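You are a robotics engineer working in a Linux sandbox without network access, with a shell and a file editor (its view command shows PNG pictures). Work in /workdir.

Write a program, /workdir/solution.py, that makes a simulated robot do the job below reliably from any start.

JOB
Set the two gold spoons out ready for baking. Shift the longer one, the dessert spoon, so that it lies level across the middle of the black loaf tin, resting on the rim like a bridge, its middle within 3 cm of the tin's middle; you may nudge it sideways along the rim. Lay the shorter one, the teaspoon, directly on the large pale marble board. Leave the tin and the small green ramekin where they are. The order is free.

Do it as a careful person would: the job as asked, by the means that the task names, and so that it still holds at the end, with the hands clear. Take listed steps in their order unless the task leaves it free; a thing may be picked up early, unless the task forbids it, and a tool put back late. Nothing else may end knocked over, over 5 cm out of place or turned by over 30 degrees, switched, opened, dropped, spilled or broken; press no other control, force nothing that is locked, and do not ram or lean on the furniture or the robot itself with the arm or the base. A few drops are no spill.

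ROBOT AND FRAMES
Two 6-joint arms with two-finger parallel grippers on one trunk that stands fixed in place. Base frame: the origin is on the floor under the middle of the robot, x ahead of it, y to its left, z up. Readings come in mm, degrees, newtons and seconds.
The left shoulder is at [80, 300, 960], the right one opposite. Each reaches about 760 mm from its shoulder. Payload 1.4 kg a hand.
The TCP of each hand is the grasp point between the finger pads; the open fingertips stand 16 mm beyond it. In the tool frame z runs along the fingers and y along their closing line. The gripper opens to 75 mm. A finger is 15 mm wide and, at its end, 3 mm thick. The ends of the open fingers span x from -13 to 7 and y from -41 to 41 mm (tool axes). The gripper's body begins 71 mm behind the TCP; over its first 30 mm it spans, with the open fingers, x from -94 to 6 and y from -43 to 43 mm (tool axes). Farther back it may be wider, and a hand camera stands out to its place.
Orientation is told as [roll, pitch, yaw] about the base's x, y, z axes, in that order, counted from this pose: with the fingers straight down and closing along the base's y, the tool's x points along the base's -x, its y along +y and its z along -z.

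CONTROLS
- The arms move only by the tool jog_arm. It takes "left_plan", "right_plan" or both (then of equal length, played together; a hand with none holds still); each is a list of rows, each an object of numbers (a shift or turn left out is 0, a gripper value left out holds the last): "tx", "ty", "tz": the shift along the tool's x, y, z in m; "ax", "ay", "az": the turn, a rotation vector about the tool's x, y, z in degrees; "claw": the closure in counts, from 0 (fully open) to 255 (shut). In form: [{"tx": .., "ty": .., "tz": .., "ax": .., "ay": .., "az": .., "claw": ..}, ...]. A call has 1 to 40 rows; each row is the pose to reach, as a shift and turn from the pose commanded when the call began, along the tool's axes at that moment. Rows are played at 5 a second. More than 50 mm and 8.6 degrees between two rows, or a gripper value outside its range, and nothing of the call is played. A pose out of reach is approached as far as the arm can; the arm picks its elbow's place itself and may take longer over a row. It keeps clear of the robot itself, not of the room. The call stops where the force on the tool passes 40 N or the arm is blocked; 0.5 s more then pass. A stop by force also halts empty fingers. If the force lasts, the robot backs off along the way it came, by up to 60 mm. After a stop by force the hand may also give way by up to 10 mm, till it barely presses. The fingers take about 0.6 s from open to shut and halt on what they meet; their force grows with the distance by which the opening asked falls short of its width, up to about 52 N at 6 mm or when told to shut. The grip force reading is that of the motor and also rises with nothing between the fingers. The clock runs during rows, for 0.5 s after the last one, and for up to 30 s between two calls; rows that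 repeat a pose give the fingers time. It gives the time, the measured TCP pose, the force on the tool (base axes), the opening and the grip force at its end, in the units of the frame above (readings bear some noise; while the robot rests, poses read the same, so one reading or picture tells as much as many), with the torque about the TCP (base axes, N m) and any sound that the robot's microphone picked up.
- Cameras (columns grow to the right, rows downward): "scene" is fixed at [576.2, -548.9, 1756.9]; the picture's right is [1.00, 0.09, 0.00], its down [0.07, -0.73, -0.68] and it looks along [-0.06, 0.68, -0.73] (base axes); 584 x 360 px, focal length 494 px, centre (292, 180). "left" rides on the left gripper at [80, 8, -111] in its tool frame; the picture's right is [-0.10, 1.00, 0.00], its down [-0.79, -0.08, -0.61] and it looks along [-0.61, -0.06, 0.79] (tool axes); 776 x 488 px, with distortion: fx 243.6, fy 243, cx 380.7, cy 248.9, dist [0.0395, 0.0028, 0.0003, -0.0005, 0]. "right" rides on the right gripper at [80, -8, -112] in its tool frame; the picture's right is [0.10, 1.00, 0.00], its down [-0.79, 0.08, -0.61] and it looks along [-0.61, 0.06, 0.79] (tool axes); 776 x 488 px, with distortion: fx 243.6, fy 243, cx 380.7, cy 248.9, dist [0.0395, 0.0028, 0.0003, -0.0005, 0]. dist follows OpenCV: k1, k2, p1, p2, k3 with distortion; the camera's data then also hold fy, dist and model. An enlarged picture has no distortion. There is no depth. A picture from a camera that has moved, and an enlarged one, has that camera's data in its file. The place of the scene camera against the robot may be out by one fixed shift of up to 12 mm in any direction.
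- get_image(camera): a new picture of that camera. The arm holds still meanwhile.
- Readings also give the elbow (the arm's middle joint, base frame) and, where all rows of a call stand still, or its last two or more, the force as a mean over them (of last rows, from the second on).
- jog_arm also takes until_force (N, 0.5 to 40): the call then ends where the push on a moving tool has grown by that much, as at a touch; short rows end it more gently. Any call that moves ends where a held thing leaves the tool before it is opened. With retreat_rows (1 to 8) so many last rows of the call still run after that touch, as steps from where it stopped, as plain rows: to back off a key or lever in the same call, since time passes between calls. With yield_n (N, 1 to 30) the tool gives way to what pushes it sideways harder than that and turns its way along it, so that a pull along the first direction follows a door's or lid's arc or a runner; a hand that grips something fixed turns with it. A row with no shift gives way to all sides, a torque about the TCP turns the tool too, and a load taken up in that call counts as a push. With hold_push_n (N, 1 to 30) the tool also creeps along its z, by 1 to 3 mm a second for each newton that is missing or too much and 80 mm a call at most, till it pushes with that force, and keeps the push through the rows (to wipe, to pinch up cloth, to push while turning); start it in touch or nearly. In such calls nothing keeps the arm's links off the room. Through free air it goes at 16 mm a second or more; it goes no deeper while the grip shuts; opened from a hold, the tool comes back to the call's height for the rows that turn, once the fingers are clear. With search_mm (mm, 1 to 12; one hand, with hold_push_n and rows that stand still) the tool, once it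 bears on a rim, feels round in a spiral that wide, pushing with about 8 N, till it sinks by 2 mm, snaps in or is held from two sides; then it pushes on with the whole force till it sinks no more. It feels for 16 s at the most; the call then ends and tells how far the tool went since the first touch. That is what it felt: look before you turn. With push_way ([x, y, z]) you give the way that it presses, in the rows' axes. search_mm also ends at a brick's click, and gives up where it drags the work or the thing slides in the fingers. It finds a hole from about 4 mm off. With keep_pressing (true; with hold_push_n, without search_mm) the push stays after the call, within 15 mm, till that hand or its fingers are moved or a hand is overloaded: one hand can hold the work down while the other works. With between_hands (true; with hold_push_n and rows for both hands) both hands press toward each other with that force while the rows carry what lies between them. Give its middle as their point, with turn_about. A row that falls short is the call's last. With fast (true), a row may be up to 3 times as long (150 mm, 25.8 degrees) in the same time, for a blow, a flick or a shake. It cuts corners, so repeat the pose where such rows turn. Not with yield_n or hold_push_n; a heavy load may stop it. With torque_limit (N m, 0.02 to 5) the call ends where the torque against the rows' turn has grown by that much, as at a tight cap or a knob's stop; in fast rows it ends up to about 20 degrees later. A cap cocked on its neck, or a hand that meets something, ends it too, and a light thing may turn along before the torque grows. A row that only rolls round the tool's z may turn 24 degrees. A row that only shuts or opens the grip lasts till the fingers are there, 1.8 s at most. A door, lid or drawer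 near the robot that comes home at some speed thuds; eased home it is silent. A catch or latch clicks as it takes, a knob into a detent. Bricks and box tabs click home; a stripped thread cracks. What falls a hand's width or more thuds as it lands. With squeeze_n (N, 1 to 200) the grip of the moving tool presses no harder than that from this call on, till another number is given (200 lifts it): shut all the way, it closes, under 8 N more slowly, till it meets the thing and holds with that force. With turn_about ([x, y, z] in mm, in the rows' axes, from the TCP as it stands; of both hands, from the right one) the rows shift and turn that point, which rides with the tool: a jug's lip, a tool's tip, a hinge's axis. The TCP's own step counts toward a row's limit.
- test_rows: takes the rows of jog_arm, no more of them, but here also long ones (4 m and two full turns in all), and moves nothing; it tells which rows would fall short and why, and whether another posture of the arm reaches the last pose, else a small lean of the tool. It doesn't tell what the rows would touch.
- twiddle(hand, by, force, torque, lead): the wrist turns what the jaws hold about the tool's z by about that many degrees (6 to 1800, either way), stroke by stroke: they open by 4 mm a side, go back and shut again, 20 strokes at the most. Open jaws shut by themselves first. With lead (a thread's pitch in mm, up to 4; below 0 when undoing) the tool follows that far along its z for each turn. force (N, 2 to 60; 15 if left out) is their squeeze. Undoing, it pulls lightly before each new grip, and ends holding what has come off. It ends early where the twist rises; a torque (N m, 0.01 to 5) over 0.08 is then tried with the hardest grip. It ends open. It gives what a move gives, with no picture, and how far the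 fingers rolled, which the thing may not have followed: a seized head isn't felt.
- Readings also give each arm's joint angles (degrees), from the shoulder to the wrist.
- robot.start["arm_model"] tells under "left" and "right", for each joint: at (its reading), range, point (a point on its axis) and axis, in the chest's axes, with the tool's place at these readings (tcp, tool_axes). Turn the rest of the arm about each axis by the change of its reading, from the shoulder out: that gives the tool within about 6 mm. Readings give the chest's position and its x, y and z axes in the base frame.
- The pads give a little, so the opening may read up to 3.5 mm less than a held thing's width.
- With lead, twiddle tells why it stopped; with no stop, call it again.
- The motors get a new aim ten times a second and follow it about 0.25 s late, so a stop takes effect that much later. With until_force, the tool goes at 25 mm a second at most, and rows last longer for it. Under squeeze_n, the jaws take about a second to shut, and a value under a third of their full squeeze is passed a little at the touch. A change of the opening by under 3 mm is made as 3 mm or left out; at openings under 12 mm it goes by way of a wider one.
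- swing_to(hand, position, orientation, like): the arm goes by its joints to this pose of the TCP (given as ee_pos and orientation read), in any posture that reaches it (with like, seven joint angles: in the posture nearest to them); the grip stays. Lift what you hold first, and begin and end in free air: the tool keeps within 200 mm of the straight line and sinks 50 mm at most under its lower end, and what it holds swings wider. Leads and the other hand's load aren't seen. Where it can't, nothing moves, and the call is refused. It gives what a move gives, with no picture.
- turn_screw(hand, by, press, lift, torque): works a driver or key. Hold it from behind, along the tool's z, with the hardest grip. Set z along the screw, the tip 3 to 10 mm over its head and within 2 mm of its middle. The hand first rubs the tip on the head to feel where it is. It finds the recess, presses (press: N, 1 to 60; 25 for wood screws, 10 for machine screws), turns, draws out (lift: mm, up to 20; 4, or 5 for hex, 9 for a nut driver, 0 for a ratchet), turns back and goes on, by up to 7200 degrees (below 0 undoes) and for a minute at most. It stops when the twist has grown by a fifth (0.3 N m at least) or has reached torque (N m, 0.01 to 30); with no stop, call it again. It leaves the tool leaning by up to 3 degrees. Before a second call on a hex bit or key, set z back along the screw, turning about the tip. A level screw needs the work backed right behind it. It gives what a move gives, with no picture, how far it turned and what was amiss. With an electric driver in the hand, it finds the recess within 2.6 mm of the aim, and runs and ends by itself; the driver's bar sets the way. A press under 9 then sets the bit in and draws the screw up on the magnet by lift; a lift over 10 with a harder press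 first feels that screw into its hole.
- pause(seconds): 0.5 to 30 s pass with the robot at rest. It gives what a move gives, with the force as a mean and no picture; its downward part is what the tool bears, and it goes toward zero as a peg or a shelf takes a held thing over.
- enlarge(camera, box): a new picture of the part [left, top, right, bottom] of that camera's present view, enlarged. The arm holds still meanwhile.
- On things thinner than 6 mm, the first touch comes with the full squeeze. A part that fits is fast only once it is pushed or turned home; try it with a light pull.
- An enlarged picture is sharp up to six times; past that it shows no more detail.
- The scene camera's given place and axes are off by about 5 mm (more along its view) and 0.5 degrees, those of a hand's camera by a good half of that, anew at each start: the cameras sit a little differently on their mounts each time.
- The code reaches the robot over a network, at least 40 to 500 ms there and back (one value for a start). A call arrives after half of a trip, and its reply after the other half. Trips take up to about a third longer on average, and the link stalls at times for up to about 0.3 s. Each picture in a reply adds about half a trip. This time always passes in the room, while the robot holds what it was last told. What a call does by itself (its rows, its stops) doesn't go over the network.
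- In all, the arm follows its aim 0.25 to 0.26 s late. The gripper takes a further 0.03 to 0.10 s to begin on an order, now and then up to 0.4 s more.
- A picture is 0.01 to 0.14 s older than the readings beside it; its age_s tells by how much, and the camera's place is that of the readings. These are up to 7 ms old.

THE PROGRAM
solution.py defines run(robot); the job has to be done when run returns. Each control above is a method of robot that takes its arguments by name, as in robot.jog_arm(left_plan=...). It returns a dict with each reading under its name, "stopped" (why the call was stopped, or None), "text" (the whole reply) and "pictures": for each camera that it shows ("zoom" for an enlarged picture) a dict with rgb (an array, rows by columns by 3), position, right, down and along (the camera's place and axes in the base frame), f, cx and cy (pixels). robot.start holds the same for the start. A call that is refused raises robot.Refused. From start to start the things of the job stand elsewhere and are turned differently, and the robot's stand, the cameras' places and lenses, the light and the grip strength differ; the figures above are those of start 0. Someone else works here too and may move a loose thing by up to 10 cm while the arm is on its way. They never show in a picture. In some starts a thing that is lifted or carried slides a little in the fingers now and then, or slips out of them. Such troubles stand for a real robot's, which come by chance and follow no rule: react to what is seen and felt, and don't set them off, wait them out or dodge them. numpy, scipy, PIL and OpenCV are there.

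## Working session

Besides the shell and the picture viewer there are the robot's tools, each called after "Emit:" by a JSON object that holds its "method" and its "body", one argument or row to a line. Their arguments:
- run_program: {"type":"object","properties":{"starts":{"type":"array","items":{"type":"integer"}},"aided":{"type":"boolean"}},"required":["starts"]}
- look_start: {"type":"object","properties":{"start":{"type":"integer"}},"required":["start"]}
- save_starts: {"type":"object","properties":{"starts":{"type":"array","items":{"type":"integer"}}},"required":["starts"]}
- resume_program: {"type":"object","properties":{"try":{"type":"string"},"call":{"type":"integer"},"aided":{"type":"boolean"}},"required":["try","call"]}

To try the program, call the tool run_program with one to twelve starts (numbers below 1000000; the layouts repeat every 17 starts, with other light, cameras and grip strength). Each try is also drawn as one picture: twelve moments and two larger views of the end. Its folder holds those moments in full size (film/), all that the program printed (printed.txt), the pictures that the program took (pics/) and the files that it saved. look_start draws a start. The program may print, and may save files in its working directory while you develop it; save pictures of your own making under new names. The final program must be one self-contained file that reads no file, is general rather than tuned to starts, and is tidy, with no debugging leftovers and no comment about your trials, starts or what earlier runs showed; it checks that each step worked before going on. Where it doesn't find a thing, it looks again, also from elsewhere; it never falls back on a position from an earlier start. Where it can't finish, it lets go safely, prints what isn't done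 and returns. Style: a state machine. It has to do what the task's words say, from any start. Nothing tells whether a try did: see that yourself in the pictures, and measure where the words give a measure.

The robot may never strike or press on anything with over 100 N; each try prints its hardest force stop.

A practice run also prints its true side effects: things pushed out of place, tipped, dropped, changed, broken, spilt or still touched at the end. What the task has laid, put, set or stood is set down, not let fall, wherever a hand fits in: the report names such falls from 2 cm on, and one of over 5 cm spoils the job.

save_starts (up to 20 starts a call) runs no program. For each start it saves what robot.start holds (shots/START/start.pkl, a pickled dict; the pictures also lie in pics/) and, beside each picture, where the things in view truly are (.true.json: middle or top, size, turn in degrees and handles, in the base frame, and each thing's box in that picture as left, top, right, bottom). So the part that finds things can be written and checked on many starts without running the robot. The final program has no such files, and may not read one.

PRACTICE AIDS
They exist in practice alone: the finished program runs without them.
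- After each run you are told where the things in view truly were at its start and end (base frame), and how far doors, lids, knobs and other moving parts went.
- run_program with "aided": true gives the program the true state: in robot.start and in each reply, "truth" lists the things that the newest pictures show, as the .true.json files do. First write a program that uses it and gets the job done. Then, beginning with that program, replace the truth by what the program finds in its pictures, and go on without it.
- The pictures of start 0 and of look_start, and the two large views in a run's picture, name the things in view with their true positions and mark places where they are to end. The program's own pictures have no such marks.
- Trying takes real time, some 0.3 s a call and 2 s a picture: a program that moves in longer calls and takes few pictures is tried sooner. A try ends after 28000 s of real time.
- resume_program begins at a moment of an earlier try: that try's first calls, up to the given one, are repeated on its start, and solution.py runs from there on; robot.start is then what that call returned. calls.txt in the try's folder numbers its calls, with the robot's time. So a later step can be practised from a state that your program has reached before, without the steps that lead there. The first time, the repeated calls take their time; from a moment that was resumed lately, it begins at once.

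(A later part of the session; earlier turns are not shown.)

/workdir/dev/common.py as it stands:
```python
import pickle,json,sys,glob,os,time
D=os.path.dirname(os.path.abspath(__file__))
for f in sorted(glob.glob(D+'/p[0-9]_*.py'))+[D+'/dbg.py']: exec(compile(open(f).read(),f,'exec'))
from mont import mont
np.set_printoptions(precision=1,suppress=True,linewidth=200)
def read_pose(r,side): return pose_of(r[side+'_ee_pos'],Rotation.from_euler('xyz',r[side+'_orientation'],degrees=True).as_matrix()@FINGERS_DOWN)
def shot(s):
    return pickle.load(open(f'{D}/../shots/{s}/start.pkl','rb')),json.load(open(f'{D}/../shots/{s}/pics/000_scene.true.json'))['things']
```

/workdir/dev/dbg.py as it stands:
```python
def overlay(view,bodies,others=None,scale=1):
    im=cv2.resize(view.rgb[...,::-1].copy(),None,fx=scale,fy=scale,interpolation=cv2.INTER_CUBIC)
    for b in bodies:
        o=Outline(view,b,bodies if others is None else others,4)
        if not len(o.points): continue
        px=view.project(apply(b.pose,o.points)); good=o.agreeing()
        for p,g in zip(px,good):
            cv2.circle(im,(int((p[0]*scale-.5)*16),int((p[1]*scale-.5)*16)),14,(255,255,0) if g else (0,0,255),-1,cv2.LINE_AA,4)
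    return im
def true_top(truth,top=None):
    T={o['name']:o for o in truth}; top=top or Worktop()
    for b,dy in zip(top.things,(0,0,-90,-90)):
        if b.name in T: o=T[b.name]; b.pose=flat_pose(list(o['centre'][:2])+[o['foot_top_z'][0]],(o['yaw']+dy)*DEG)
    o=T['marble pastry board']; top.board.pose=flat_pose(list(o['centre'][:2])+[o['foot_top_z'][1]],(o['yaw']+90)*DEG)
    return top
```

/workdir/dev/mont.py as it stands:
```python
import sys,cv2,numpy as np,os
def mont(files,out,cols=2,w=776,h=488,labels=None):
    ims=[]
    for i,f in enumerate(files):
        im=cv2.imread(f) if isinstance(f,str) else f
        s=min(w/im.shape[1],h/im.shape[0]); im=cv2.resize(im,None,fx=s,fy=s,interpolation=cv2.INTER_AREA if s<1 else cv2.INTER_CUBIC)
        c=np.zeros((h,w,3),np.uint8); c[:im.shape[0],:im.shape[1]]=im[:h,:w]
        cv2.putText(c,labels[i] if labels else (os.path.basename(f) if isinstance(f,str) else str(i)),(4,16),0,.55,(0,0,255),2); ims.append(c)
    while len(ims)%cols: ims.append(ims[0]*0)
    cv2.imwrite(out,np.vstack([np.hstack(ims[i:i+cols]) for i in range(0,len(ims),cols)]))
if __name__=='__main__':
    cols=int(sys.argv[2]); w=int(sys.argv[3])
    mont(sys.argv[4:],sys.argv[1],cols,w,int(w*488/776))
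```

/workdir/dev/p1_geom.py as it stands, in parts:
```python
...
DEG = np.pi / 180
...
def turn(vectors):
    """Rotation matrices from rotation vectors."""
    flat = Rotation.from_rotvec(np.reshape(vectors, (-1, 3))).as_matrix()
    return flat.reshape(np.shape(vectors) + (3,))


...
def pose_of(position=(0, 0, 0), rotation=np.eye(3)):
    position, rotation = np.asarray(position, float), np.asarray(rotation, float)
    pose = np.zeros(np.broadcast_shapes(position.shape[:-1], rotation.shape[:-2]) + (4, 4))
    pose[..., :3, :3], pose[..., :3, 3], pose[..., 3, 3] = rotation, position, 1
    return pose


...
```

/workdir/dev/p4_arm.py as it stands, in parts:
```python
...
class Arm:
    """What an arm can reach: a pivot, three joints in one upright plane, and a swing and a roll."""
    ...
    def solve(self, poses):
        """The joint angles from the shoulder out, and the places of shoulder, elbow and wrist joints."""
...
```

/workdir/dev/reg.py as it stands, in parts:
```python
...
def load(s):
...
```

Emit:
{"method": "run_program", "body": {
  "starts": [0,3,8,10,11,12,16,2],
  "aided": true
}}

```text
start 0: the program ran to its end; ended at 107 s after 78 calls; force stops 0; side effects: none; picture: runs/007_start0/film.png
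truly, at the start (base frame, mm): dessert spoon middle [579.0, -22.0, 999.0], turned 89.0 degrees; loaf tin middle [580.0, 63.0, 961.0], turned 89.0 degrees; teaspoon middle [595.0, 263.0, 972.0], turned 89.0 degrees; marble pastry board middle [672.0, 141.0, 918.0], turned 2.0 degrees; ramekin middle [595.0, 263.0, 947.0], turned -1.0 degrees
truly, at the end (base frame, mm): dessert spoon middle [580.0, 63.0, 999.0], turned 89.0 degrees; loaf tin middle [580.0, 63.0, 961.0], turned 89.0 degrees; teaspoon middle [705.0, 314.0, 929.0], turned 87.0 degrees; marble pastry board middle [672.0, 141.0, 918.0], turned 2.0 degrees; ramekin middle [595.0, 263.0, 947.0], turned -1.0 degrees
truly, parts that move: radio tuning knob turns from 0 (shut) to 240 (open) degrees: 0 at the start, 0 to 0 on the way, 0 at the end; radio volume knob turns from 0 (shut) to 210 (open) degrees: 0 at the start, 0 to 0 on the way, 0 at the end

start 3: the program ran to its end; ended at 134 s after 84 calls; force stops 0; side effects: none; picture: runs/007_start3/film.png
truly, at the start (base frame, mm): dessert spoon middle [578.0, -72.0, 999.0], turned -60.0 degrees; loaf tin middle [621.0, -145.0, 961.0], turned -60.0 degrees; teaspoon middle [713.0, -323.0, 972.0], turned -60.0 degrees; marble pastry board middle [583.0, -260.0, 918.0], turned -147.0 degrees; dishwasher door middle [505.0, -365.0, 524.0], turned to 0.0 degrees (shut 0.0, open 88.0); ramekin middle [713.0, -323.0, 947.0], turned -150.0 degrees
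truly, at the end (base frame, mm): dessert spoon middle [625.0, -145.0, 999.0], turned -60.0 degrees; loaf tin middle [621.0, -145.0, 961.0], turned -60.0 degrees; teaspoon middle [586.0, -352.0, 929.0], turned -60.0 degrees; marble pastry board middle [583.0, -260.0, 918.0], turned -147.0 degrees
truly, parts that move: dishwasher door turns from 0 (shut) to 88 (open) degrees: 0 at the start, 0 to 0 on the way, 0 at the end; radio volume knob turns from 0 (shut) to 210 (open) degrees: 0 at the start, 0 to 0 on the way, 0 at the end; radio tuning knob turns from 0 (shut) to 240 (open) degrees: 0 at the start, 0 to 0 on the way, 0 at the end

start 8: the program ran to its end; ended at 98 s after 86 calls; force stops 0; side effects: none; picture: runs/007_start8/film.png
truly, at the start (base frame, mm): dessert spoon middle [528.0, -200.0, 999.0], turned 82.0 degrees; loaf tin middle [539.0, -116.0, 961.0], turned 82.0 degrees; teaspoon middle [576.0, 81.0, 972.0], turned 82.0 degrees; marble pastry board middle [639.0, -49.0, 918.0], turned -5.0 degrees; ramekin middle [576.0, 81.0, 947.0], turned -8.0 degrees
truly, at the end (base frame, mm): dessert spoon middle [540.0, -116.0, 999.0], turned 83.0 degrees; loaf tin middle [539.0, -116.0, 961.0], turned 82.0 degrees; teaspoon middle [680.0, 133.0, 929.0], turned 82.0 degrees; marble pastry board middle [639.0, -49.0, 918.0], turned -5.0 degrees; ramekin middle [576.0, 81.0, 947.0], turned -8.0 degrees
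truly, parts that move: radio volume knob turns from 0 (shut) to 210 (open) degrees: 0 at the start, 0 to 0 on the way, 0 at the end; radio tuning knob turns from 0 (shut) to 240 (open) degrees: 0 at the start, 0 to 0 on the way, 0 at the end

start 10: the program ran to its end; ended at 88 s after 60 calls; force stops 0; side effects: none; picture: runs/007_start10/film.png
truly, at the start (base frame, mm): dessert spoon middle [528.0, -10.0, 999.0], turned 76.0 degrees; loaf tin middle [548.0, 73.0, 961.0], turned 76.0 degrees; teaspoon middle [605.0, 265.0, 972.0], turned 77.0 degrees; marble pastry board middle [654.0, 130.0, 918.0], turned -10.0 degrees; ramekin middle [604.0, 265.0, 947.0], turned -14.0 degrees; dishwasher door middle [549.0, 85.0, 524.0], turned to 0.0 degrees (shut 0.0, open 88.0)
truly, at the end (base frame, mm): dessert spoon middle [550.0, 74.0, 999.0], turned 76.0 degrees; loaf tin middle [548.0, 73.0, 961.0], turned 76.0 degrees; teaspoon middle [604.0, 264.0, 972.0], turned 77.0 degrees; marble pastry board middle [654.0, 130.0, 918.0], turned -11.0 degrees; ramekin middle [604.0, 265.0, 947.0], turned -14.0 degrees
truly, parts that move: dishwasher door turns from 0 (shut) to 88 (open) degrees: 0 at the start, 0 to 0 on the way, 0 at the end; radio volume knob turns from 0 (shut) to 210 (open) degrees: 0 at the start, 0 to 0 on the way, 0 at the end; radio tuning knob turns from 0 (shut) to 240 (open) degrees: 0 at the start, 0 to 0 on the way, 0 at the end
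CARRY: the left arm stopped: stopped in row 3 (left hand): the held thing left the tool; the commanded pose is now the measured one

start 11: the program ran to its end; ended at 119 s after 86 calls; force stops 0; side effects: none; picture: runs/007_start11/film.png
truly, at the start (base frame, mm): dessert spoon middle [607.0, -39.0, 999.0], turned 94.0 degrees; loaf tin middle [600.0, 45.0, 961.0], turned 94.0 degrees; teaspoon middle [595.0, 246.0, 972.0], turned 94.0 degrees; marble pastry board middle [684.0, 132.0, 918.0], turned 7.0 degrees; ramekin middle [595.0, 246.0, 947.0], turned 4.0 degrees
truly, at the end (base frame, mm): dessert spoon middle [602.0, 40.0, 999.0], turned 94.0 degrees; loaf tin middle [600.0, 45.0, 961.0], turned 94.0 degrees; teaspoon middle [704.0, 297.0, 929.0], turned 82.0 degrees; marble pastry board middle [684.0, 132.0, 918.0], turned 7.0 degrees; ramekin middle [595.0, 246.0, 947.0], turned 4.0 degrees
truly, parts that move: radio tuning knob turns from 0 (shut) to 240 (open) degrees: 0 at the start, 0 to 0 on the way, 0 at the end; radio volume knob turns from 0 (shut) to 210 (open) degrees: 0 at the start, 0 to 0 on the way, 0 at the end

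start 12: the program ran to its end; ended at 125 s after 88 calls; force stops 0; side effects: none; picture: runs/007_start12/film.png
truly, at the start (base frame, mm): dessert spoon middle [694.0, 57.0, 999.0], turned 135.0 degrees; loaf tin middle [634.0, 117.0, 961.0], turned 135.0 degrees; teaspoon middle [500.0, 266.0, 972.0], turned 135.0 degrees; marble pastry board middle [641.0, 237.0, 918.0], turned 48.0 degrees; ramekin middle [500.0, 266.0, 947.0], turned 45.0 degrees; dishwasher start button middle [720.0, 1.0, 871.0], slid to -0.0 (shut 0.0, open 2.0)
truly, at the end (base frame, mm): dessert spoon middle [635.0, 115.0, 999.0], turned 142.0 degrees; loaf tin middle [634.0, 117.0, 961.0], turned 135.0 degrees; teaspoon middle [568.0, 370.0, 929.0], turned 123.0 degrees; marble pastry board middle [641.0, 237.0, 918.0], turned 48.0 degrees; ramekin middle [500.0, 266.0, 947.0], turned 45.0 degrees; dishwasher start button middle [720.0, 1.0, 871.0], slid to -0.0 (shut 0.0, open 2.0)
truly, parts that move: dishwasher start button slides from 0 (shut) to 2 (open) mm: -0 at the start, -0 to -0 on the way, -0 at the end; radio tuning knob turns from 0 (shut) to 240 (open) degrees: 0 at the start, 0 to 0 on the way, 0 at the end; radio volume knob turns from 0 (shut) to 210 (open) degrees: 0 at the start, 0 to 0 on the way, 0 at the end

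start 16: the program ran to its end; ended at 92 s after 78 calls; force stops 0; side effects: none; picture: runs/007_start16/film.png
truly, at the start (base frame, mm): dessert spoon middle [495.0, 12.0, 999.0], turned -43.0 degrees; loaf tin middle [558.0, -45.0, 961.0], turned -43.0 degrees; teaspoon middle [698.0, -188.0, 972.0], turned -43.0 degrees; marble pastry board middle [556.0, -165.0, 918.0], turned -130.0 degrees; ramekin middle [698.0, -188.0, 947.0], turned -132.0 degrees; dishwasher door middle [505.0, -294.0, 524.0], turned to 0.0 degrees (shut 0.0, open 88.0)
truly, at the end (base frame, mm): dessert spoon middle [556.0, -42.0, 999.0], turned -42.0 degrees; loaf tin middle [558.0, -45.0, 961.0], turned -43.0 degrees; teaspoon middle [594.0, -255.0, 929.0], turned -31.0 degrees; marble pastry board middle [556.0, -165.0, 918.0], turned -130.0 degrees
truly, parts that move: dishwasher door turns from 0 (shut) to 88 (open) degrees: 0 at the start, 0 to 0 on the way, 0 at the end; radio volume knob turns from 0 (shut) to 210 (open) degrees: 0 at the start, 0 to 0 on the way, 0 at the end; radio tuning knob turns from 0 (shut) to 240 (open) degrees: 0 at the start, 0 to 0 on the way, 0 at the end

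start 2: the program ran to its end; ended at 112 s after 82 calls; force stops 0; side effects: none; picture: runs/007_start2/film.png
truly, at the start (base frame, mm): dessert spoon middle [518.0, -97.0, 999.0], turned 82.0 degrees; loaf tin middle [530.0, -13.0, 961.0], turned 82.0 degrees; teaspoon middle [568.0, 184.0, 972.0], turned 82.0 degrees; marble pastry board middle [630.0, 54.0, 918.0], turned -5.0 degrees; ramekin middle [568.0, 184.0, 947.0], turned -8.0 degrees
truly, at the end (base frame, mm): dessert spoon middle [532.0, -16.0, 999.0], turned 83.0 degrees; loaf tin middle [530.0, -13.0, 961.0], turned 82.0 degrees; teaspoon middle [701.0, 192.0, 929.0], turned 70.0 degrees; marble pastry board middle [630.0, 54.0, 918.0], turned -5.0 degrees; ramekin middle [568.0, 184.0, 947.0], turned -8.0 degrees
truly, parts that move: radio volume knob turns from 0 (shut) to 210 (open) degrees: 0 at the start, 0 to 0 on the way, 0 at the end; radio tuning knob turns from 0 (shut) to 240 (open) degrees: 0 at the start, 0 to 0 on the way, 0 at the end
```

```bash
cd /workdir/runs; sed -n '/pick_up/,$p' 007_start10/trace.txt | head -30; grep -h -E "LOOK|plan " 007_start{12,3,11}/trace.txt | cut -c1-230; grep -c SHORT 007*/trace.txt; cat > ../dev/fr.py <<'E'
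from common import *
def series(run):
    L=pickle.load(open(f'../runs/{run}/log.pkl','rb')); st=L[0][2]; out={}
    for side in('left','right'):
        arm=Arm(st,side); cmd=read_pose(st,side); rows=[]
        def Q(p):
            a,P=arm.solve(p); w=P[3]-arm.pivot; return np.r_[np.arctan2(w[1],w[0]),a]/DEG
        for n,k,r in L[1:]:
            if n=='jog_arm' and side+'_plan' in k:
                path=[]
                for w in k[side+'_plan']:
                    c=cmd@pose_of([1000*w.get(x,0) for x in('tx','ty','tz')],turn(np.radians([w.get(x,0) for x in('ax','ay','az')]))); path.append(Q(c))
                cmd=c
                if r['stopped']: cmd=read_pose(r,side)
                rows.append((np.array(path),Q(read_pose(r,side)),r[side+'_ee_pos']))
        out[side]=rows
    return out
if __name__=='__main__':
    np.set_printoptions(precision=2)
    R=series(sys.argv[1])[sys.argv[2]]; pc=R[0][0][-1]; pm=R[0][1]
    for p,m,x in R:
        print('dcmd',(p[-1]-pc).round(2),'dmeas',(m-pm).round(2),'cmd-meas',(p[-1]-m).round(2)); pc,pm=p[-1],m
E
cd ../dev; python3 fr.py 007_start0 left | awk '{$1=$1};1' | head -64
```

```text
STATE pick_up
   jog 76.2 l 3 pos [592.1 269.1 982.2] w 6.4 F [-5.7  0.   0.6]    
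  cpu 0.0
STATE carry
   jog 78.4 l 3 pos [592.3 268.9 994.5] w 0.0 F [ 0.7 -0.2  0.3] stopped in row 3 (left hand): the held thing left the tool; the commanded pose is now the measured one   
STATE let_go
   jog 80.0 l 3 pos [592.3 269.1 994.5] w 20.0 F [-0.3  0.3 -0.3]    
   jog 81.2 l 2 pos [ 592.2  269.9 1007.6] w 20.0 F [-6.4 -0.4 -2.2]    
        miss [-0.4 -0.4  2.2] [-0.1 -0.5 -0. ]
   jog 82.4 l 2 pos [ 592.2  270.4 1017.2] w 20.0 F [-12.1  -0.8  -7.3]    
        miss [-0.7 -1.2  0.8] [0.1 0.1 0.1]
  cpu 0.0
STATE withdraw
   jog 84.4 l 6 pos [ 558.   273.2 1072.5] w 20.0 F [11.1  0.5  5.8]    
        miss [ 4.   0.7 -8.5] [-0.   1.2 -0. ]
   jog 87.1 l 9 pos [ 292.   301.2 1083.1] w 20.0 F [2.2 0.5 1.8]    
        miss [2.  1.4 2.1] [-0.  -1.1 -0.3]
  cpu 0.0
STATE survey
  cpu 0.0
STATE choose
  plan teaspoon left cost 7.3 tilt 38 roll -7 along -7 goal [607.4 330.6 926. ] -14
  cpu 0.0
  plan dessert spoon left cost 19.2 tilt 32 roll -48 along -10 goal [635.6 118.6 996. ] 45
 LOOK 0 err [  1.1   5.9 -16.5] [ 2.1  3.3 -1.9] grip off [-13.4  49.4  70.6] [ 2.9  0.1 -1.5] ['0.94/213', '0.69/13', '0.98/81', '1.00/8'] spoon [694.9  57.  996.2] 44.7 [([694.0, 57.0, 999.0], 135.0, 0)]
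  plan dessert spoon left cost 16.7 tilt 29 roll -48 along -10 goal [635.6 118.6 996. ] 45
 LOOK 1 err [ -0.6   2.5 -17.9] [ 2.4  3.7 -1.9] grip off [-3.9 16.5 14.4] [ 0.1  0.2 -0.1] ['0.88/139', '0.00/0', '0.93/96', '0.00/0'] spoon [695.7  56.  996.5] 44.8 [([694.0, 57.0, 999.0], 135.0, 0)]
 LOOK 2 err [  0.    5.2 -17.2] [ 2.3  3.5 -1.7] grip off [3.  2.  0.2] [-0.2  0.   0.1] ['0.93/100', '0.00/0', '0.84/99', '0.00/0'] spoon [695.9  55.6 996.6] 44.8 [([694.0, 57.0, 999.0], 135.0, 0)]
 LOOK 3 err [ -0.6   5.4 -16. ] [ 1.7  3.3 -2.5] grip off [-0.2  0.8  1.2] [-0.6  0.3 -0.8] ['0.86/226', '0.80/10', '0.28/85', '1.00/12'] spoon [634.7 119.5 997.1] 45.2 [([635.0, 114.0, 999.0], 142.0, 0)]
  plan teaspoon left cost 1.8 tilt 29 roll 0 along -7 goal [563.1 371.7 926. ] 33
 LOOK 4 err [-3.1  1.1 -7. ] [ 0.9  3.8 -0.7] grip off [-45.1  46.1 109.3] [-4.9 -2.3  1.4] ['0.98/111', '0.96/89', '0.94/33', '1.00/53'] spoon [500.4 266.  968.1] 45.2 [([500.0, 266.0, 972.0], 135.0, 0)]
  plan teaspoon left cost 1.8 tilt 29 roll 0 along -7 goal [563.1 371.7 926. ] 33
 LOOK 5 err [-2.2  0.5 -6. ] [ 0.7  3.9 -0.4] grip off [ 1.9 -1.2 22.4] [0.4 0.2 0.2] ['0.98/116', '0.98/120', '0.65/40', '1.00/77'] spoon [500.3 265.5 968.1] 45.6 [([500.0, 266.0, 972.0], 135.0, 0)]
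 LOOK 6 err [-2.4  1.9 -5.9] [ 0.6  3.9 -0.2] grip off [1.  1.5 1.4] [-0.2 -0.2  0.1] ['0.99/104', '0.98/106', '0.71/35', '0.97/73'] spoon [500.6 265.6 968. ] 45.9 [([500.0, 266.0, 972.0], 135.0, 0)]
 LOOK 7 err [-2.4  1.8 -5.5] [0.9 3.9 0.2] grip off [-0.6  0.4  1.5] [-0.2  0.1  0.3] ['0.99/114', '0.95/114', '0.46/37', '1.00/47'] spoon [499.1 265.9 979.9] 45.7 [([499.0, 266.0, 984.0], 135.0, 0)]
 LOOK 8 err [-4.8 -2.7 -2.7] [ 1.4  3.2 -0.3] grip off [-3.7  0.2  4. ] [-0.3 -0.5 -1.1] ['0.80/35', '0.83/123', '0.60/10', '0.89/47'] spoon [564.7 369.3 983.7] 33.7 [([566.0, 366.0, 986.0], 122.0, 1)]
 LOOK 9 err [-3.8 -1.1 -2.8] [ 0.6  3.2 -0.7] grip off [0.2 0.7 0.9] [-1.   0.6 -0.3] ['0.30/20', '0.68/140', '0.00/0', '0.95/44'] spoon [564.8 372.5 933.5] 33.2 [([567.0, 371.0, 935.0], 122.0, 2)]
  plan teaspoon left cost 1.8 tilt 29 roll 0 along -7 goal [563.1 371.7 926. ] 33
  plan dessert spoon right cost 0.9 tilt -47 roll 0 along -11 goal [ 619.1 -146.1  996. ] -150
 LOOK 0 err [-1.8 -3.9 -3.4] [ 0.4  2.2 -1.1] grip off [54.6  0.5 79. ] [-0.8 -1.4 -2.2] ['0.87/208', '1.00/3', '1.00/75', '0.47/15'] spoon [578.7 -71.7 996.2] -149.8 [([578.0, -72.0, 999.0], -60.0, 0)]
  plan dessert spoon right cost 0.8 tilt -44 roll 0 along -4 goal [ 619.1 -146.1  996. ] -150
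 LOOK 1 err [-0.7 -2.5 -7. ] [ 0.3  2.  -1.4] grip off [-1.7 -0.6 18.5] [0.3 0.5 0.1] ['0.88/210', '0.00/0', '0.88/93', '0.00/0'] spoon [578.3 -71.1 996.4] -149.7 [([578.0, -72.0, 999.0], -60.0, 0)]
 LOOK 2 err [-2.9 -1.  -6.5] [ 0.2  2.2 -1.4] grip off [ 0.9 -1.4  0.1] [ 0.  -0.2  0.4] ['0.91/200', '0.00/0', '0.63/79', '0.00/0'] spoon [577.2 -70.3 996.5] -150.1 [([578.0, -72.0, 999.0], -60.0, 0)]
 LOOK 3 err [-2.6 -4.7 -5. ] [ 0.9  2.3 -1.3] grip off [1.5 3.2 1.6] [-0.7  0.3  0.1] ['0.91/328', '0.00/1', '0.09/66', '0.67/6'] spoon [ 619.8 -145.4  997.4] -150.0 [([627.0, -143.0, 999.0], -50.0, 0)]
 LOOK 4 err [-3.7 -3.4 -4.5] [ 0.8  2.3 -1.5] grip off [3.2 1.9 5.6] [-0.6  0.3 -0.2] ['0.91/335', '0.00/3', '0.34/53', '0.50/8'] spoon [ 620.  -145.7  997.4] -149.8 [([625.0, -145.0, 1003.0], -60.0, 0)]
  plan teaspoon right cost 5.2 tilt -56 roll 14 along -7 goal [ 584.1 -349.9  926. ] -150
 LOOK 5 err [-2.4 -2.4 -6.5] [ 2.4  1.7 -1.6] grip off [ 54.7 -35.5 105.2] [-0.8  1.6 -0.4] ['0.97/143', '0.97/89', '0.83/58', '0.95/44'] spoon [ 713.1 -322.9  968. ] -150.2 [([713.0, -323.0, 972.0], -60.0, 0)]
  plan teaspoon right cost 5.6 tilt -56 roll 14 along -2 goal [ 584.1 -349.9  926. ] -150
 LOOK 6 err [-1.9 -1.5 -7.3] [ 2.3  2.  -1.7] grip off [-2.3 -4.5 19.2] [ 0.  -0.5  0.1] ['0.84/90', '0.96/125', '0.85/13', '0.75/52'] spoon [ 712.5 -323.1  967.9] -150.3 [([713.0, -323.0, 972.0], -60.0, 0)]
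 LOOK 7 err [-1.9 -1.4 -6.7] [ 2.3  2.5 -2. ] grip off [0.6 0.2 0.1] [-0.4 -0.6 -0.3] ['0.91/88', '0.91/75', '0.00/0', '0.84/25'] spoon [ 712.5 -323.   967.9] -150.3 [([713.0, -323.0, 972.0], -60.0, 0)]
 LOOK 8 err [-2.  -1.1 -8.6] [ 2.1  2.  -1.9] grip off [ 0.4 -0.3 -1.4] [-0.1 -0.2 -0.1] ['0.72/88', '0.97/146', '1.00/1', '0.43/23'] spoon [ 712.9 -323.1  986.5] -150.4 [([712.0, -322.0, 990.0], -59.0, 11)]
 LOOK 9 err [-3.  -0.6 -8.8] [ 3.2  1.8 -0.6] grip off [ 1.3 -0.8  0.1] [-1.3  0.2  1.1] ['0.63/90', '0.96/52', '1.00/10', '0.62/24'] spoon [ 585.  -350.1  981.8] -149.9 [([584.0, -347.0, 988.0], -59.0, 11)]
 LOOK 10 err [-3.8 -2.5 -8.8] [ 3.5  0.7 -1.1] grip off [2.2 1.1 0.4] [-0.2  0.5 -0.8] ['0.92/63', '1.00/34', '1.00/10', '0.68/19'] spoon [ 584.5 -349.4  933.1] -149.6 [([585.0, -350.0, 941.0], -60.0, 12)]
  plan teaspoon right cost 5.6 tilt -56 roll 14 along -2 goal [ 584.1 -349.9  926. ] -150
  plan dessert spoon right cost 3.6 tilt 59 roll 6 along 2 goal [602.2  45.2 996. ] 4
 LOOK 0 err [-4.3  0.1  7.8] [ 6.9 -0.5 -1.5] grip off [-53.7 -19.8  93.8] [ 6.8 -0.8 -1.4] ['0.95/155', '0.00/0', '0.91/55', '1.00/6'] spoon [606.6 -39.1 996. ] 4.0 [([607.0, -39.0, 999.0], 94.0, 0)]
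  plan dessert spoon right cost 5.4 tilt 59 roll 12 along 2 goal [602.6  40.2 996. ] 4
 LOOK 1 err [-2.9 -0.7  6.7] [ 6.7 -0.4 -1.2] grip off [ 1.5 -5.7 17.9] [-0.5  0.2  0.4] ['0.95/144', '0.00/0', '0.24/76', '0.00/0'] spoon [606.7 -39.2 996.1] 4.1 [([607.0, -39.0, 999.0], 94.0, 0)]
 LOOK 2 err [-2.  -2.6  7.4] [ 6.7 -0.2 -1.1] grip off [-0.1 -1.9  1.4] [ 0.2 -0.  -0.2] ['0.92/131', '0.00/0', '0.45/56', '0.00/0'] spoon [606.5 -39.3 996.2] 4.1 [([607.0, -39.0, 999.0], 94.0, 0)]
 LOOK 3 err [-4.5 -2.   6.7] [ 6.8 -1.1 -1. ] grip off [-2.3  0.9 -0.8] [ 0.1 -1.  -0. ] ['0.98/215', '0.00/4', '0.24/50', '1.00/1'] spoon [603.1  39.3 996. ] 4.2 [([601.0, 39.0, 999.0], 98.0, 0)]
 LOOK 4 err [-5.1 -1.4  6.9] [ 6.8 -1.5 -1.3] grip off [-2.1  1.8 -0.3] [ 0.3 -1.6 -0.3] ['1.00/218', '0.00/3', '0.35/52', '0.50/2'] spoon [602.7  39.4 996.2] 4.1 [([602.0, 41.0, 1000.0], 94.0, 9)]
  plan teaspoon left cost 4.6 tilt 50 roll -7 along -2 goal [699.7 299.2 926. ] -8
 LOOK 5 err [-3.9  1.4 -0.3] [ 0.4  0.4 -0.1] grip off [-70.3  15.  105.3] [ 0.6  0.6 -0.4] ['0.98/122', '1.00/78', '0.52/33', '1.00/42'] spoon [595.3 245.7 968.1] 4.3 [([595.0, 246.0, 972.0], 94.0, 0)]
  plan teaspoon left cost 4.6 tilt 50 roll -7 along -2 goal [699.7 299.2 926. ] -8
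 LOOK 6 err [-2.2  0.3 -1.5] [ 0.4  0.4 -0.2] grip off [ 3.1  1.5 23.5] [-0.1 -0.1 -0.3] ['0.91/78', '0.95/123', '1.00/24', '0.79/57'] spoon [595.2 245.8 968. ] 4.4 [([595.0, 246.0, 972.0], 94.0, 0)]
 LOOK 7 err [-2.1  2.1 -1.2] [-0.1  0.6  0.4] grip off [-0.7  1.6  0.7] [-0.5 -0.1  0.5] ['0.99/83', '0.91/89', '0.00/0', '0.70/40'] spoon [595.5 245.9 968. ] 4.4 [([595.0, 246.0, 972.0], 94.0, 0)]
 LOOK 8 err [-1.5  1.6 -1.6] [ 0.3  0.3 -0. ] grip off [ 0.9 -0.7 -1.1] [ 0.4 -0.4 -0.6] ['0.77/91', '0.97/130', '1.00/22', '0.29/38'] spoon [596.  245.6 984.4] 4.5 [([602.0, 245.0, 989.0], 93.0, 7)]
 LOOK 9 err [-0.7 -0.2 -1.2] [0.8 0.8 0.1] grip off [ 1.4 -2.2 -0.2] [0.4 0.4 0. ] ['0.44/25', '0.83/118', '0.00/4', '0.15/40'] spoon [700.4 299.4 981.2] -7.5 [([707.0, 296.0, 986.0], 82.0, 7)]
 LOOK 10 err [-1.7  1.  -2.7] [0.9 0.8 0.1] grip off [-0.9  0.6 -2.3] [ 0.2 -0.1 -0.1] ['0.00/0', '0.88/88', '0.00/0', '0.54/37'] spoon [699.5 299.7 934.5] -7.4 [([704.0, 298.0, 938.0], 82.0, 8)]
  plan teaspoon left cost 4.6 tilt 50 roll -7 along -2 goal [699.7 299.2 926. ] -8
007_start0/trace.txt:0
007_start10/trace.txt:0
007_start11/trace.txt:0
007_start12/trace.txt:0
007_start16/trace.txt:0
007_start2/trace.txt:0
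007_start3/trace.txt:0
007_start8/trace.txt:0
dcmd [0. 0. 0. 0. 0. 0.] dmeas [0. 0. 0. 0. 0. 0.] cmd-meas [ 0.03 -0. 0. -0. 0. 0.03]
dcmd [ 0.04 -44.5 3.45 16.25 -0.08 -0.22] dmeas [ -0.25 -44.22 3.79 15.84 -0.26 -0.16] cmd-meas [ 0.32 -0.27 -0.34 0.42 0.18 -0.04]
dcmd [-37.53 49.79 -44.41 -29.08 -25.57 -28.5 ] dmeas [-37.1 48.25 -43.6 -28.26 -25.23 -28.44] cmd-meas [-0.11 1.27 -1.15 -0.4 -0.16 -0.1 ]
dcmd [ 0.85 17.17 -18.69 2.58 1.42 -5.9 ] dmeas [ 0.52 16.48 -17.37 0.94 1.04 -5.65] cmd-meas [ 0.22 1.96 -2.47 1.23 0.22 -0.35]
dcmd [ 0.15 -1.41 4.2 -2.28 0.18 -0.13] dmeas [ 0.12 0.23 2.3 -1.2 -0.05 -0.43] cmd-meas [ 0.26 0.32 -0.58 0.15 0.45 -0.04]
dcmd [ 0.2 -2.44 4.88 -2.77 0.42 0.18] dmeas [ 0.19 -1.15 4.48 -2.13 0.35 0.08] cmd-meas [ 0.27 -0.97 -0.17 -0.49 0.52 0.06]
dcmd [ 0.02 -1.28 0.39 -0.62 0.07 0.1 ] dmeas [ 0.19 -1.79 0.93 -1.28 0.6 0.07] cmd-meas [ 0.1 -0.46 -0.71 0.17 -0.01 0.09]
dcmd [-0.18 0.55 -0.63 0.7 -0.54 0.03] dmeas [-0.02 -0. -0.73 0.77 -0.02 0.03] cmd-meas [-0.06 0.09 -0.61 0.1 -0.53 0.09]
dcmd [-0.15 0.55 0.1 -0.07 -0.51 -0. ] dmeas [-0.15 -0.1 0.33 -0.44 -0.7 0.02] cmd-meas [-0.06 0.74 -0.85 0.48 -0.35 0.07]
dcmd [-0. 0.64 -0.22 0.37 0.18 -0.02] dmeas [ 0.02 0.42 -0.46 0.42 -0.07 -0.02] cmd-meas [-0.08 0.96 -0.61 0.43 -0.1 0.06]
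dcmd [-0.03 0.21 0.25 -0.06 0.25 -0. ] dmeas [-0.06 1. -1.02 0.81 0.06 0.05] cmd-meas [-0.05 0.17 0.66 -0.44 0.08 0.01]
dcmd [ 0.23 0.78 -2.15 1.36 0.47 -0.17] dmeas [ 0.05 0.5 -1.54 0.87 0.15 -0.08] cmd-meas [ 0.12 0.45 0.06 0.04 0.4 -0.07]
dcmd [-0.03 -0.89 4.11 -3.1 0.08 -0.13] dmeas [-0.02 -0.08 3.74 -2.45 -0.08 -0. ] cmd-meas [ 0.12 -0.36 0.42 -0.6 0.55 -0.2 ]
dcmd [-0.03 -1.34 3.78 -3.41 0.23 -0.26] dmeas [-0. -0.41 3.74 -3.26 0.29 -0.36] cmd-meas [ 0.09 -1.29 0.46 -0.75 0.5 -0.09]
dcmd [-0.01 -1. 0.17 -0.22 -0.04 0.12] dmeas [ 0.04 -1.35 0.53 -0.73 0.29 0.06] cmd-meas [ 0.04 -0.93 0.1 -0.25 0.16 -0.03]
dcmd [-0.06 0.38 -0.42 0.53 -0.34 0.07] dmeas [ 0.01 0.15 -0.18 0.21 -0.03 -0.03] cmd-meas [-0.03 -0.7 -0.14 0.08 -0.16 0.07]
dcmd [-0.07 0.23 -0.24 0.33 -0.31 0.1 ] dmeas [-0.08 -0.05 0.01 0.11 -0.01 0.11] cmd-meas [-0.02 -0.42 -0.38 0.3 -0.46 0.06]
dcmd [ 0.02 0.28 -0.24 0.22 -0.31 -0.01] dmeas [ 0.01 -0.18 0.2 -0.05 -0.34 0.01] cmd-meas [-0.01 0.04 -0.83 0.57 -0.43 0.03]
dcmd [ 0. 0.47 -0.45 0.27 0.03 -0.03] dmeas [-0.08 0.15 -0.12 0.11 -0.02 -0.08] cmd-meas [ 0.08 0.35 -1.16 0.74 -0.38 0.08]
dcmd [0. 0. 0. 0. 0. 0.] dmeas [ 0.06 -0.09 -0.28 0.39 -0.18 0.05] cmd-meas [ 0.02 0.44 -0.89 0.35 -0.2 0.02]
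dcmd [ 1.32 -3.02 5.4 -2.77 0.97 0.96] dmeas [ 1.16 -1.65 4.05 -1.82 0.79 0.65] cmd-meas [ 0.18 -0.93 0.46 -0.59 -0.03 0.33]
dcmd [ 1.55 -3.84 5.64 -3.14 1.22 1.28] dmeas [ 1.6 -3.66 5.4 -3.2 1.27 1.23] cmd-meas [ 0.13 -1.1 0.7 -0.54 -0.08 0.38]
dcmd [ 1.36 -2.47 4.17 -1.95 0.98 1.05] dmeas [ 1.34 -2.77 4.74 -2.47 0.82 1.01] cmd-meas [ 0.16 -0.81 0.13 -0.02 0.08 0.42]
dcmd [ 1.48 -1.8 2.97 -1.29 1.24 1.05] dmeas [ 1.32 -1.74 2.94 -1.3 0.92 1.01] cmd-meas [ 0.32 -0.86 0.16 -0.01 0.4 0.45]
dcmd [ 1.67 -1.93 3.15 -1.58 1.45 1.06] dmeas [ 1.77 -1.98 3.16 -1.57 1.75 1.3 ] cmd-meas [ 0.22 -0.81 0.14 -0.01 0.09 0.21]
dcmd [ 1.42 -1.71 2.87 -1.47 0.84 0.8 ] dmeas [ 1.6 -1.67 2.61 -1.17 1.18 0.98] cmd-meas [ 0.04 -0.85 0.41 -0.32 -0.24 0.04]
dcmd [0. 0. 0. 0. 0. 0.] dmeas [ 0.05 -0.03 0.2 -0.34 -0.19 -0.05] cmd-meas [-0.01 -0.82 0.21 0.02 -0.05 0.08]
dcmd [0. 0. 0. 0. 0. 0.] dmeas [ 0. -0.08 0.19 -0.22 0.03 0.12] cmd-meas [-0.01 -0.73 0.02 0.24 -0.08 -0.04]
dcmd [ 0.14 0.02 -2.51 2.46 0.1 0.09] dmeas [-0.08 0. -1.91 2.23 -0.1 -0.02] cmd-meas [ 0.21 -0.72 -0.58 0.47 0.12 0.07]
dcmd [ 0.36 0.18 -3.34 2.78 0.31 0.2 ] dmeas [ 0.26 -0.16 -3.45 2.76 0.04 0.04] cmd-meas [ 0.3 -0.38 -0.48 0.49 0.39 0.24]
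dcmd [ 0.09 0.3 0.17 -0.01 0.26 0.17] dmeas [ 0.17 -0.01 0.17 -0.21 0.5 0.28] cmd-meas [ 0.21 -0.07 -0.47 0.69 0.16 0.13]
dcmd [-0.21 -5.41 -3.87 9.32 -0.16 -0.14] dmeas [ 0.01 -4.84 -3.84 9.48 0.03 -0.03] cmd-meas [-0.01 -0.63 -0.51 0.53 -0.03 0.02]
dcmd [ 29.88 -43.15 33.27 33.41 20.46 23.98] dmeas [ 29.46 -43.86 32.82 33.2 19.96 23.49] cmd-meas [ 0.41 0.07 -0.06 0.75 0.47 0.51]
dcmd [0. 0. 0. 0. 0. 0.] dmeas [ 0.12 -0.07 0.03 0.34 0.08 0.1 ] cmd-meas [ 0.28 0.14 -0.09 0.4 0.39 0.41]
dcmd [-0.27 0.57 0.58 -0.17 -0.1 0.04] dmeas [-0.14 0.43 0.05 0.23 -0.02 0.03] cmd-meas [ 0.16 0.28 0.44 -0. 0.31 0.43]
dcmd [ -4.13 25.98 -10.33 -41.14 -0.17 -8.5 ] dmeas [ -4.02 25.72 -9.44 -40.73 -0.05 -7.87] cmd-meas [ 0.05 0.54 -0.45 -0.41 0.19 -0.21]
dcmd [ 0.26 13.92 -3.37 -10.54 0.02 1.03] dmeas [ 0.08 13.98 -3.61 -10.11 -0.06 0.48] cmd-meas [ 0.23 0.49 -0.22 -0.84 0.27 0.34]
dcmd [ 0.22 -0.03 3.15 -3.37 0.12 0.57] dmeas [ 0.23 0.13 2.54 -3.88 0.09 0.58] cmd-meas [ 0.22 0.32 0.39 -0.33 0.3 0.33]
dcmd [-0.01 -0.21 0.67 0.5 0.02 0. ] dmeas [ 0.07 0.08 1.06 -0.11 0.08 0.01] cmd-meas [ 0.14 0.04 -0.01 0.28 0.24 0.33]
dcmd [-0.08 -0.29 -0.4 0.61 -0.05 -0.01] dmeas [ 0. 0.01 -0.08 0.41 0.17 0.19] cmd-meas [ 0.06 -0.26 -0.32 0.47 0.03 0.12]
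dcmd [-0.08 -0.29 -0.32 0.2 -0.22 -0.2 ] dmeas [-0.07 -0.02 0.03 0.11 -0.06 -0. ] cmd-meas [ 0.06 -0.53 -0.66 0.56 -0.13 -0.08]
dcmd [-0. -0.27 -0.34 0.09 -0.16 -0.2 ] dmeas [-0.11 -0.1 -0.63 0.46 -0.32 -0.07] cmd-meas [ 0.17 -0.69 -0.37 0.18 0.03 -0.2 ]
dcmd [-0.25 -0.14 2.88 -3.13 -0.2 -0.16] dmeas [-0.04 -0.21 2.13 -2.44 0.02 -0.33] cmd-meas [-0.04 -0.62 0.37 -0.51 -0.19 -0.04]
dcmd [-0.44 0.12 3.39 -3.77 -0.41 0.02] dmeas [-0.28 -0. 3.44 -3.82 -0.3 -0.09] cmd-meas [-0.2 -0.49 0.32 -0.46 -0.31 0.07]
dcmd [-0.34 0.11 -0.09 0.08 -0.35 0.46] dmeas [-0.63 -0.1 0.1 -0.03 -0.77 0.1 ] cmd-meas [ 0.1 -0.28 0.13 -0.35 0.11 0.43]
dcmd [ 0.3 0.21 -0.19 0.11 0.42 0.36] dmeas [ 0.32 0.06 -0.05 0.09 0.53 0.31] cmd-meas [ 0.07 -0.13 -0. -0.32 0.01 0.48]
dcmd [0. 0. 0. 0. 0. 0.] dmeas [-0.05 -0.02 0.06 -0.07 0.04 0.31] cmd-meas [ 0.11 -0.1 -0.07 -0.25 -0.03 0.16]
dcmd [-0. -0.28 -1.67 1.95 -0. -0. ] dmeas [-0.07 -0.06 -0.63 1.1 -0.02 -0. ] cmd-meas [ 0.18 -0.33 -1.11 0.6 -0.01 0.17]
dcmd [ 0.06 -0.39 -2.86 2.83 0.02 -0. ] dmeas [ 0.12 -0.04 -3.25 3.07 0.08 0.05] cmd-meas [ 0.12 -0.68 -0.73 0.36 -0.07 0.11]
dcmd [ 1.9 6.12 -8.6 2.54 1.53 0.99] dmeas [ 1.7 4.85 -8.8 2.7 0.93 0.96] cmd-meas [ 0.33 0.59 -0.53 0.2 0.53 0.14]
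dcmd [ 1.84 8.01 -9.93 3.33 1.87 0.94] dmeas [ 1.89 7.95 -9.8 3.05 1.86 0.94] cmd-meas [ 0.28 0.64 -0.66 0.48 0.54 0.14]
dcmd [ 1.48 7.93 -12.89 5.25 1.22 0.77] dmeas [ 1.48 7.63 -12.3 5.01 1.05 0.7 ] cmd-meas [ 0.28 0.94 -1.25 0.72 0.7 0.21]
dcmd [ 1.35 11.7 -20.86 9.21 1.24 0.75] dmeas [ 1.45 11.98 -21.56 9.76 1.61 0.69] cmd-meas [ 0.17 0.67 -0.55 0.16 0.33 0.27]
dcmd [-0.01 -1.93 6.47 -4.61 -0.01 0.03] dmeas [-0.03 -0.07 5.35 -3.24 -0.07 -0.04] cmd-meas [ 0.19 -1.19 0.57 -1.22 0.39 0.34]
dcmd [ 0. -2.9 5.88 -5.15 0.06 0.08] dmeas [ 0.04 -3.25 6.74 -5.8 0.19 0.22] cmd-meas [ 0.15 -0.84 -0.29 -0.57 0.26 0.2 ]
dcmd [-0.05 -0.39 3.28 -2.82 -0.15 -0.09] dmeas [-0.04 -0.35 3.03 -2.78 -0.12 -0.07] cmd-meas [ 0.14 -0.88 -0.04 -0.61 0.23 0.18]
dcmd [-0.03 -0.44 3.78 -3.23 -0.04 0.01] dmeas [-0.02 -0.17 3.26 -3.08 0.06 0.05] cmd-meas [ 0.13 -1.15 0.48 -0.75 0.13 0.14]
dcmd [-0.01 -0.31 0.6 -0.18 -0.1 -0.04] dmeas [ 0.06 -0.46 0.92 -0.75 0.04 0.02] cmd-meas [ 0.05 -1. 0.16 -0.18 -0. 0.07]
dcmd [0. 0. 0. 0. 0. 0.] dmeas [-0.02 -0.03 -0.02 0.02 0.1 -0.08] cmd-meas [ 0.08 -0.96 0.18 -0.2 -0.11 0.15]
dcmd [ 0.15 0.12 -2.69 2.59 0.12 0.09] dmeas [ 0.08 -0.09 -1.9 1.9 0.05 0.07] cmd-meas [ 0.15 -0.76 -0.62 0.49 -0.04 0.18]
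dcmd [ 0.22 0.6 -4.01 3.52 0.19 0.12] dmeas [ 0.2 0.1 -3.96 3.45 -0.03 -0. ] cmd-meas [ 0.17 -0.25 -0.67 0.56 0.18 0.31]
dcmd [0.03 0.45 0.06 0.02 0.21 0.13] dmeas [ 0.1 0.09 0.08 -0.06 0.34 0.17] cmd-meas [ 0.1 0.1 -0.7 0.64 0.05 0.27]
dcmd [ 0.33 -14.91 -0.56 15.51 0.26 0.21] dmeas [ 0.4 -14.32 -0.17 15.15 0.16 0.24] cmd-meas [ 0.03 -0.49 -1.09 1. 0.14 0.25]
dcmd [ -3.34 -53.83 48.49 30.14 -6.55 3.9 ] dmeas [ -2.89 -54.87 48.24 30. -6.09 4.35] cmd-meas [-0.43 0.56 -0.84 1.14 -0.32 -0.2 ]
```

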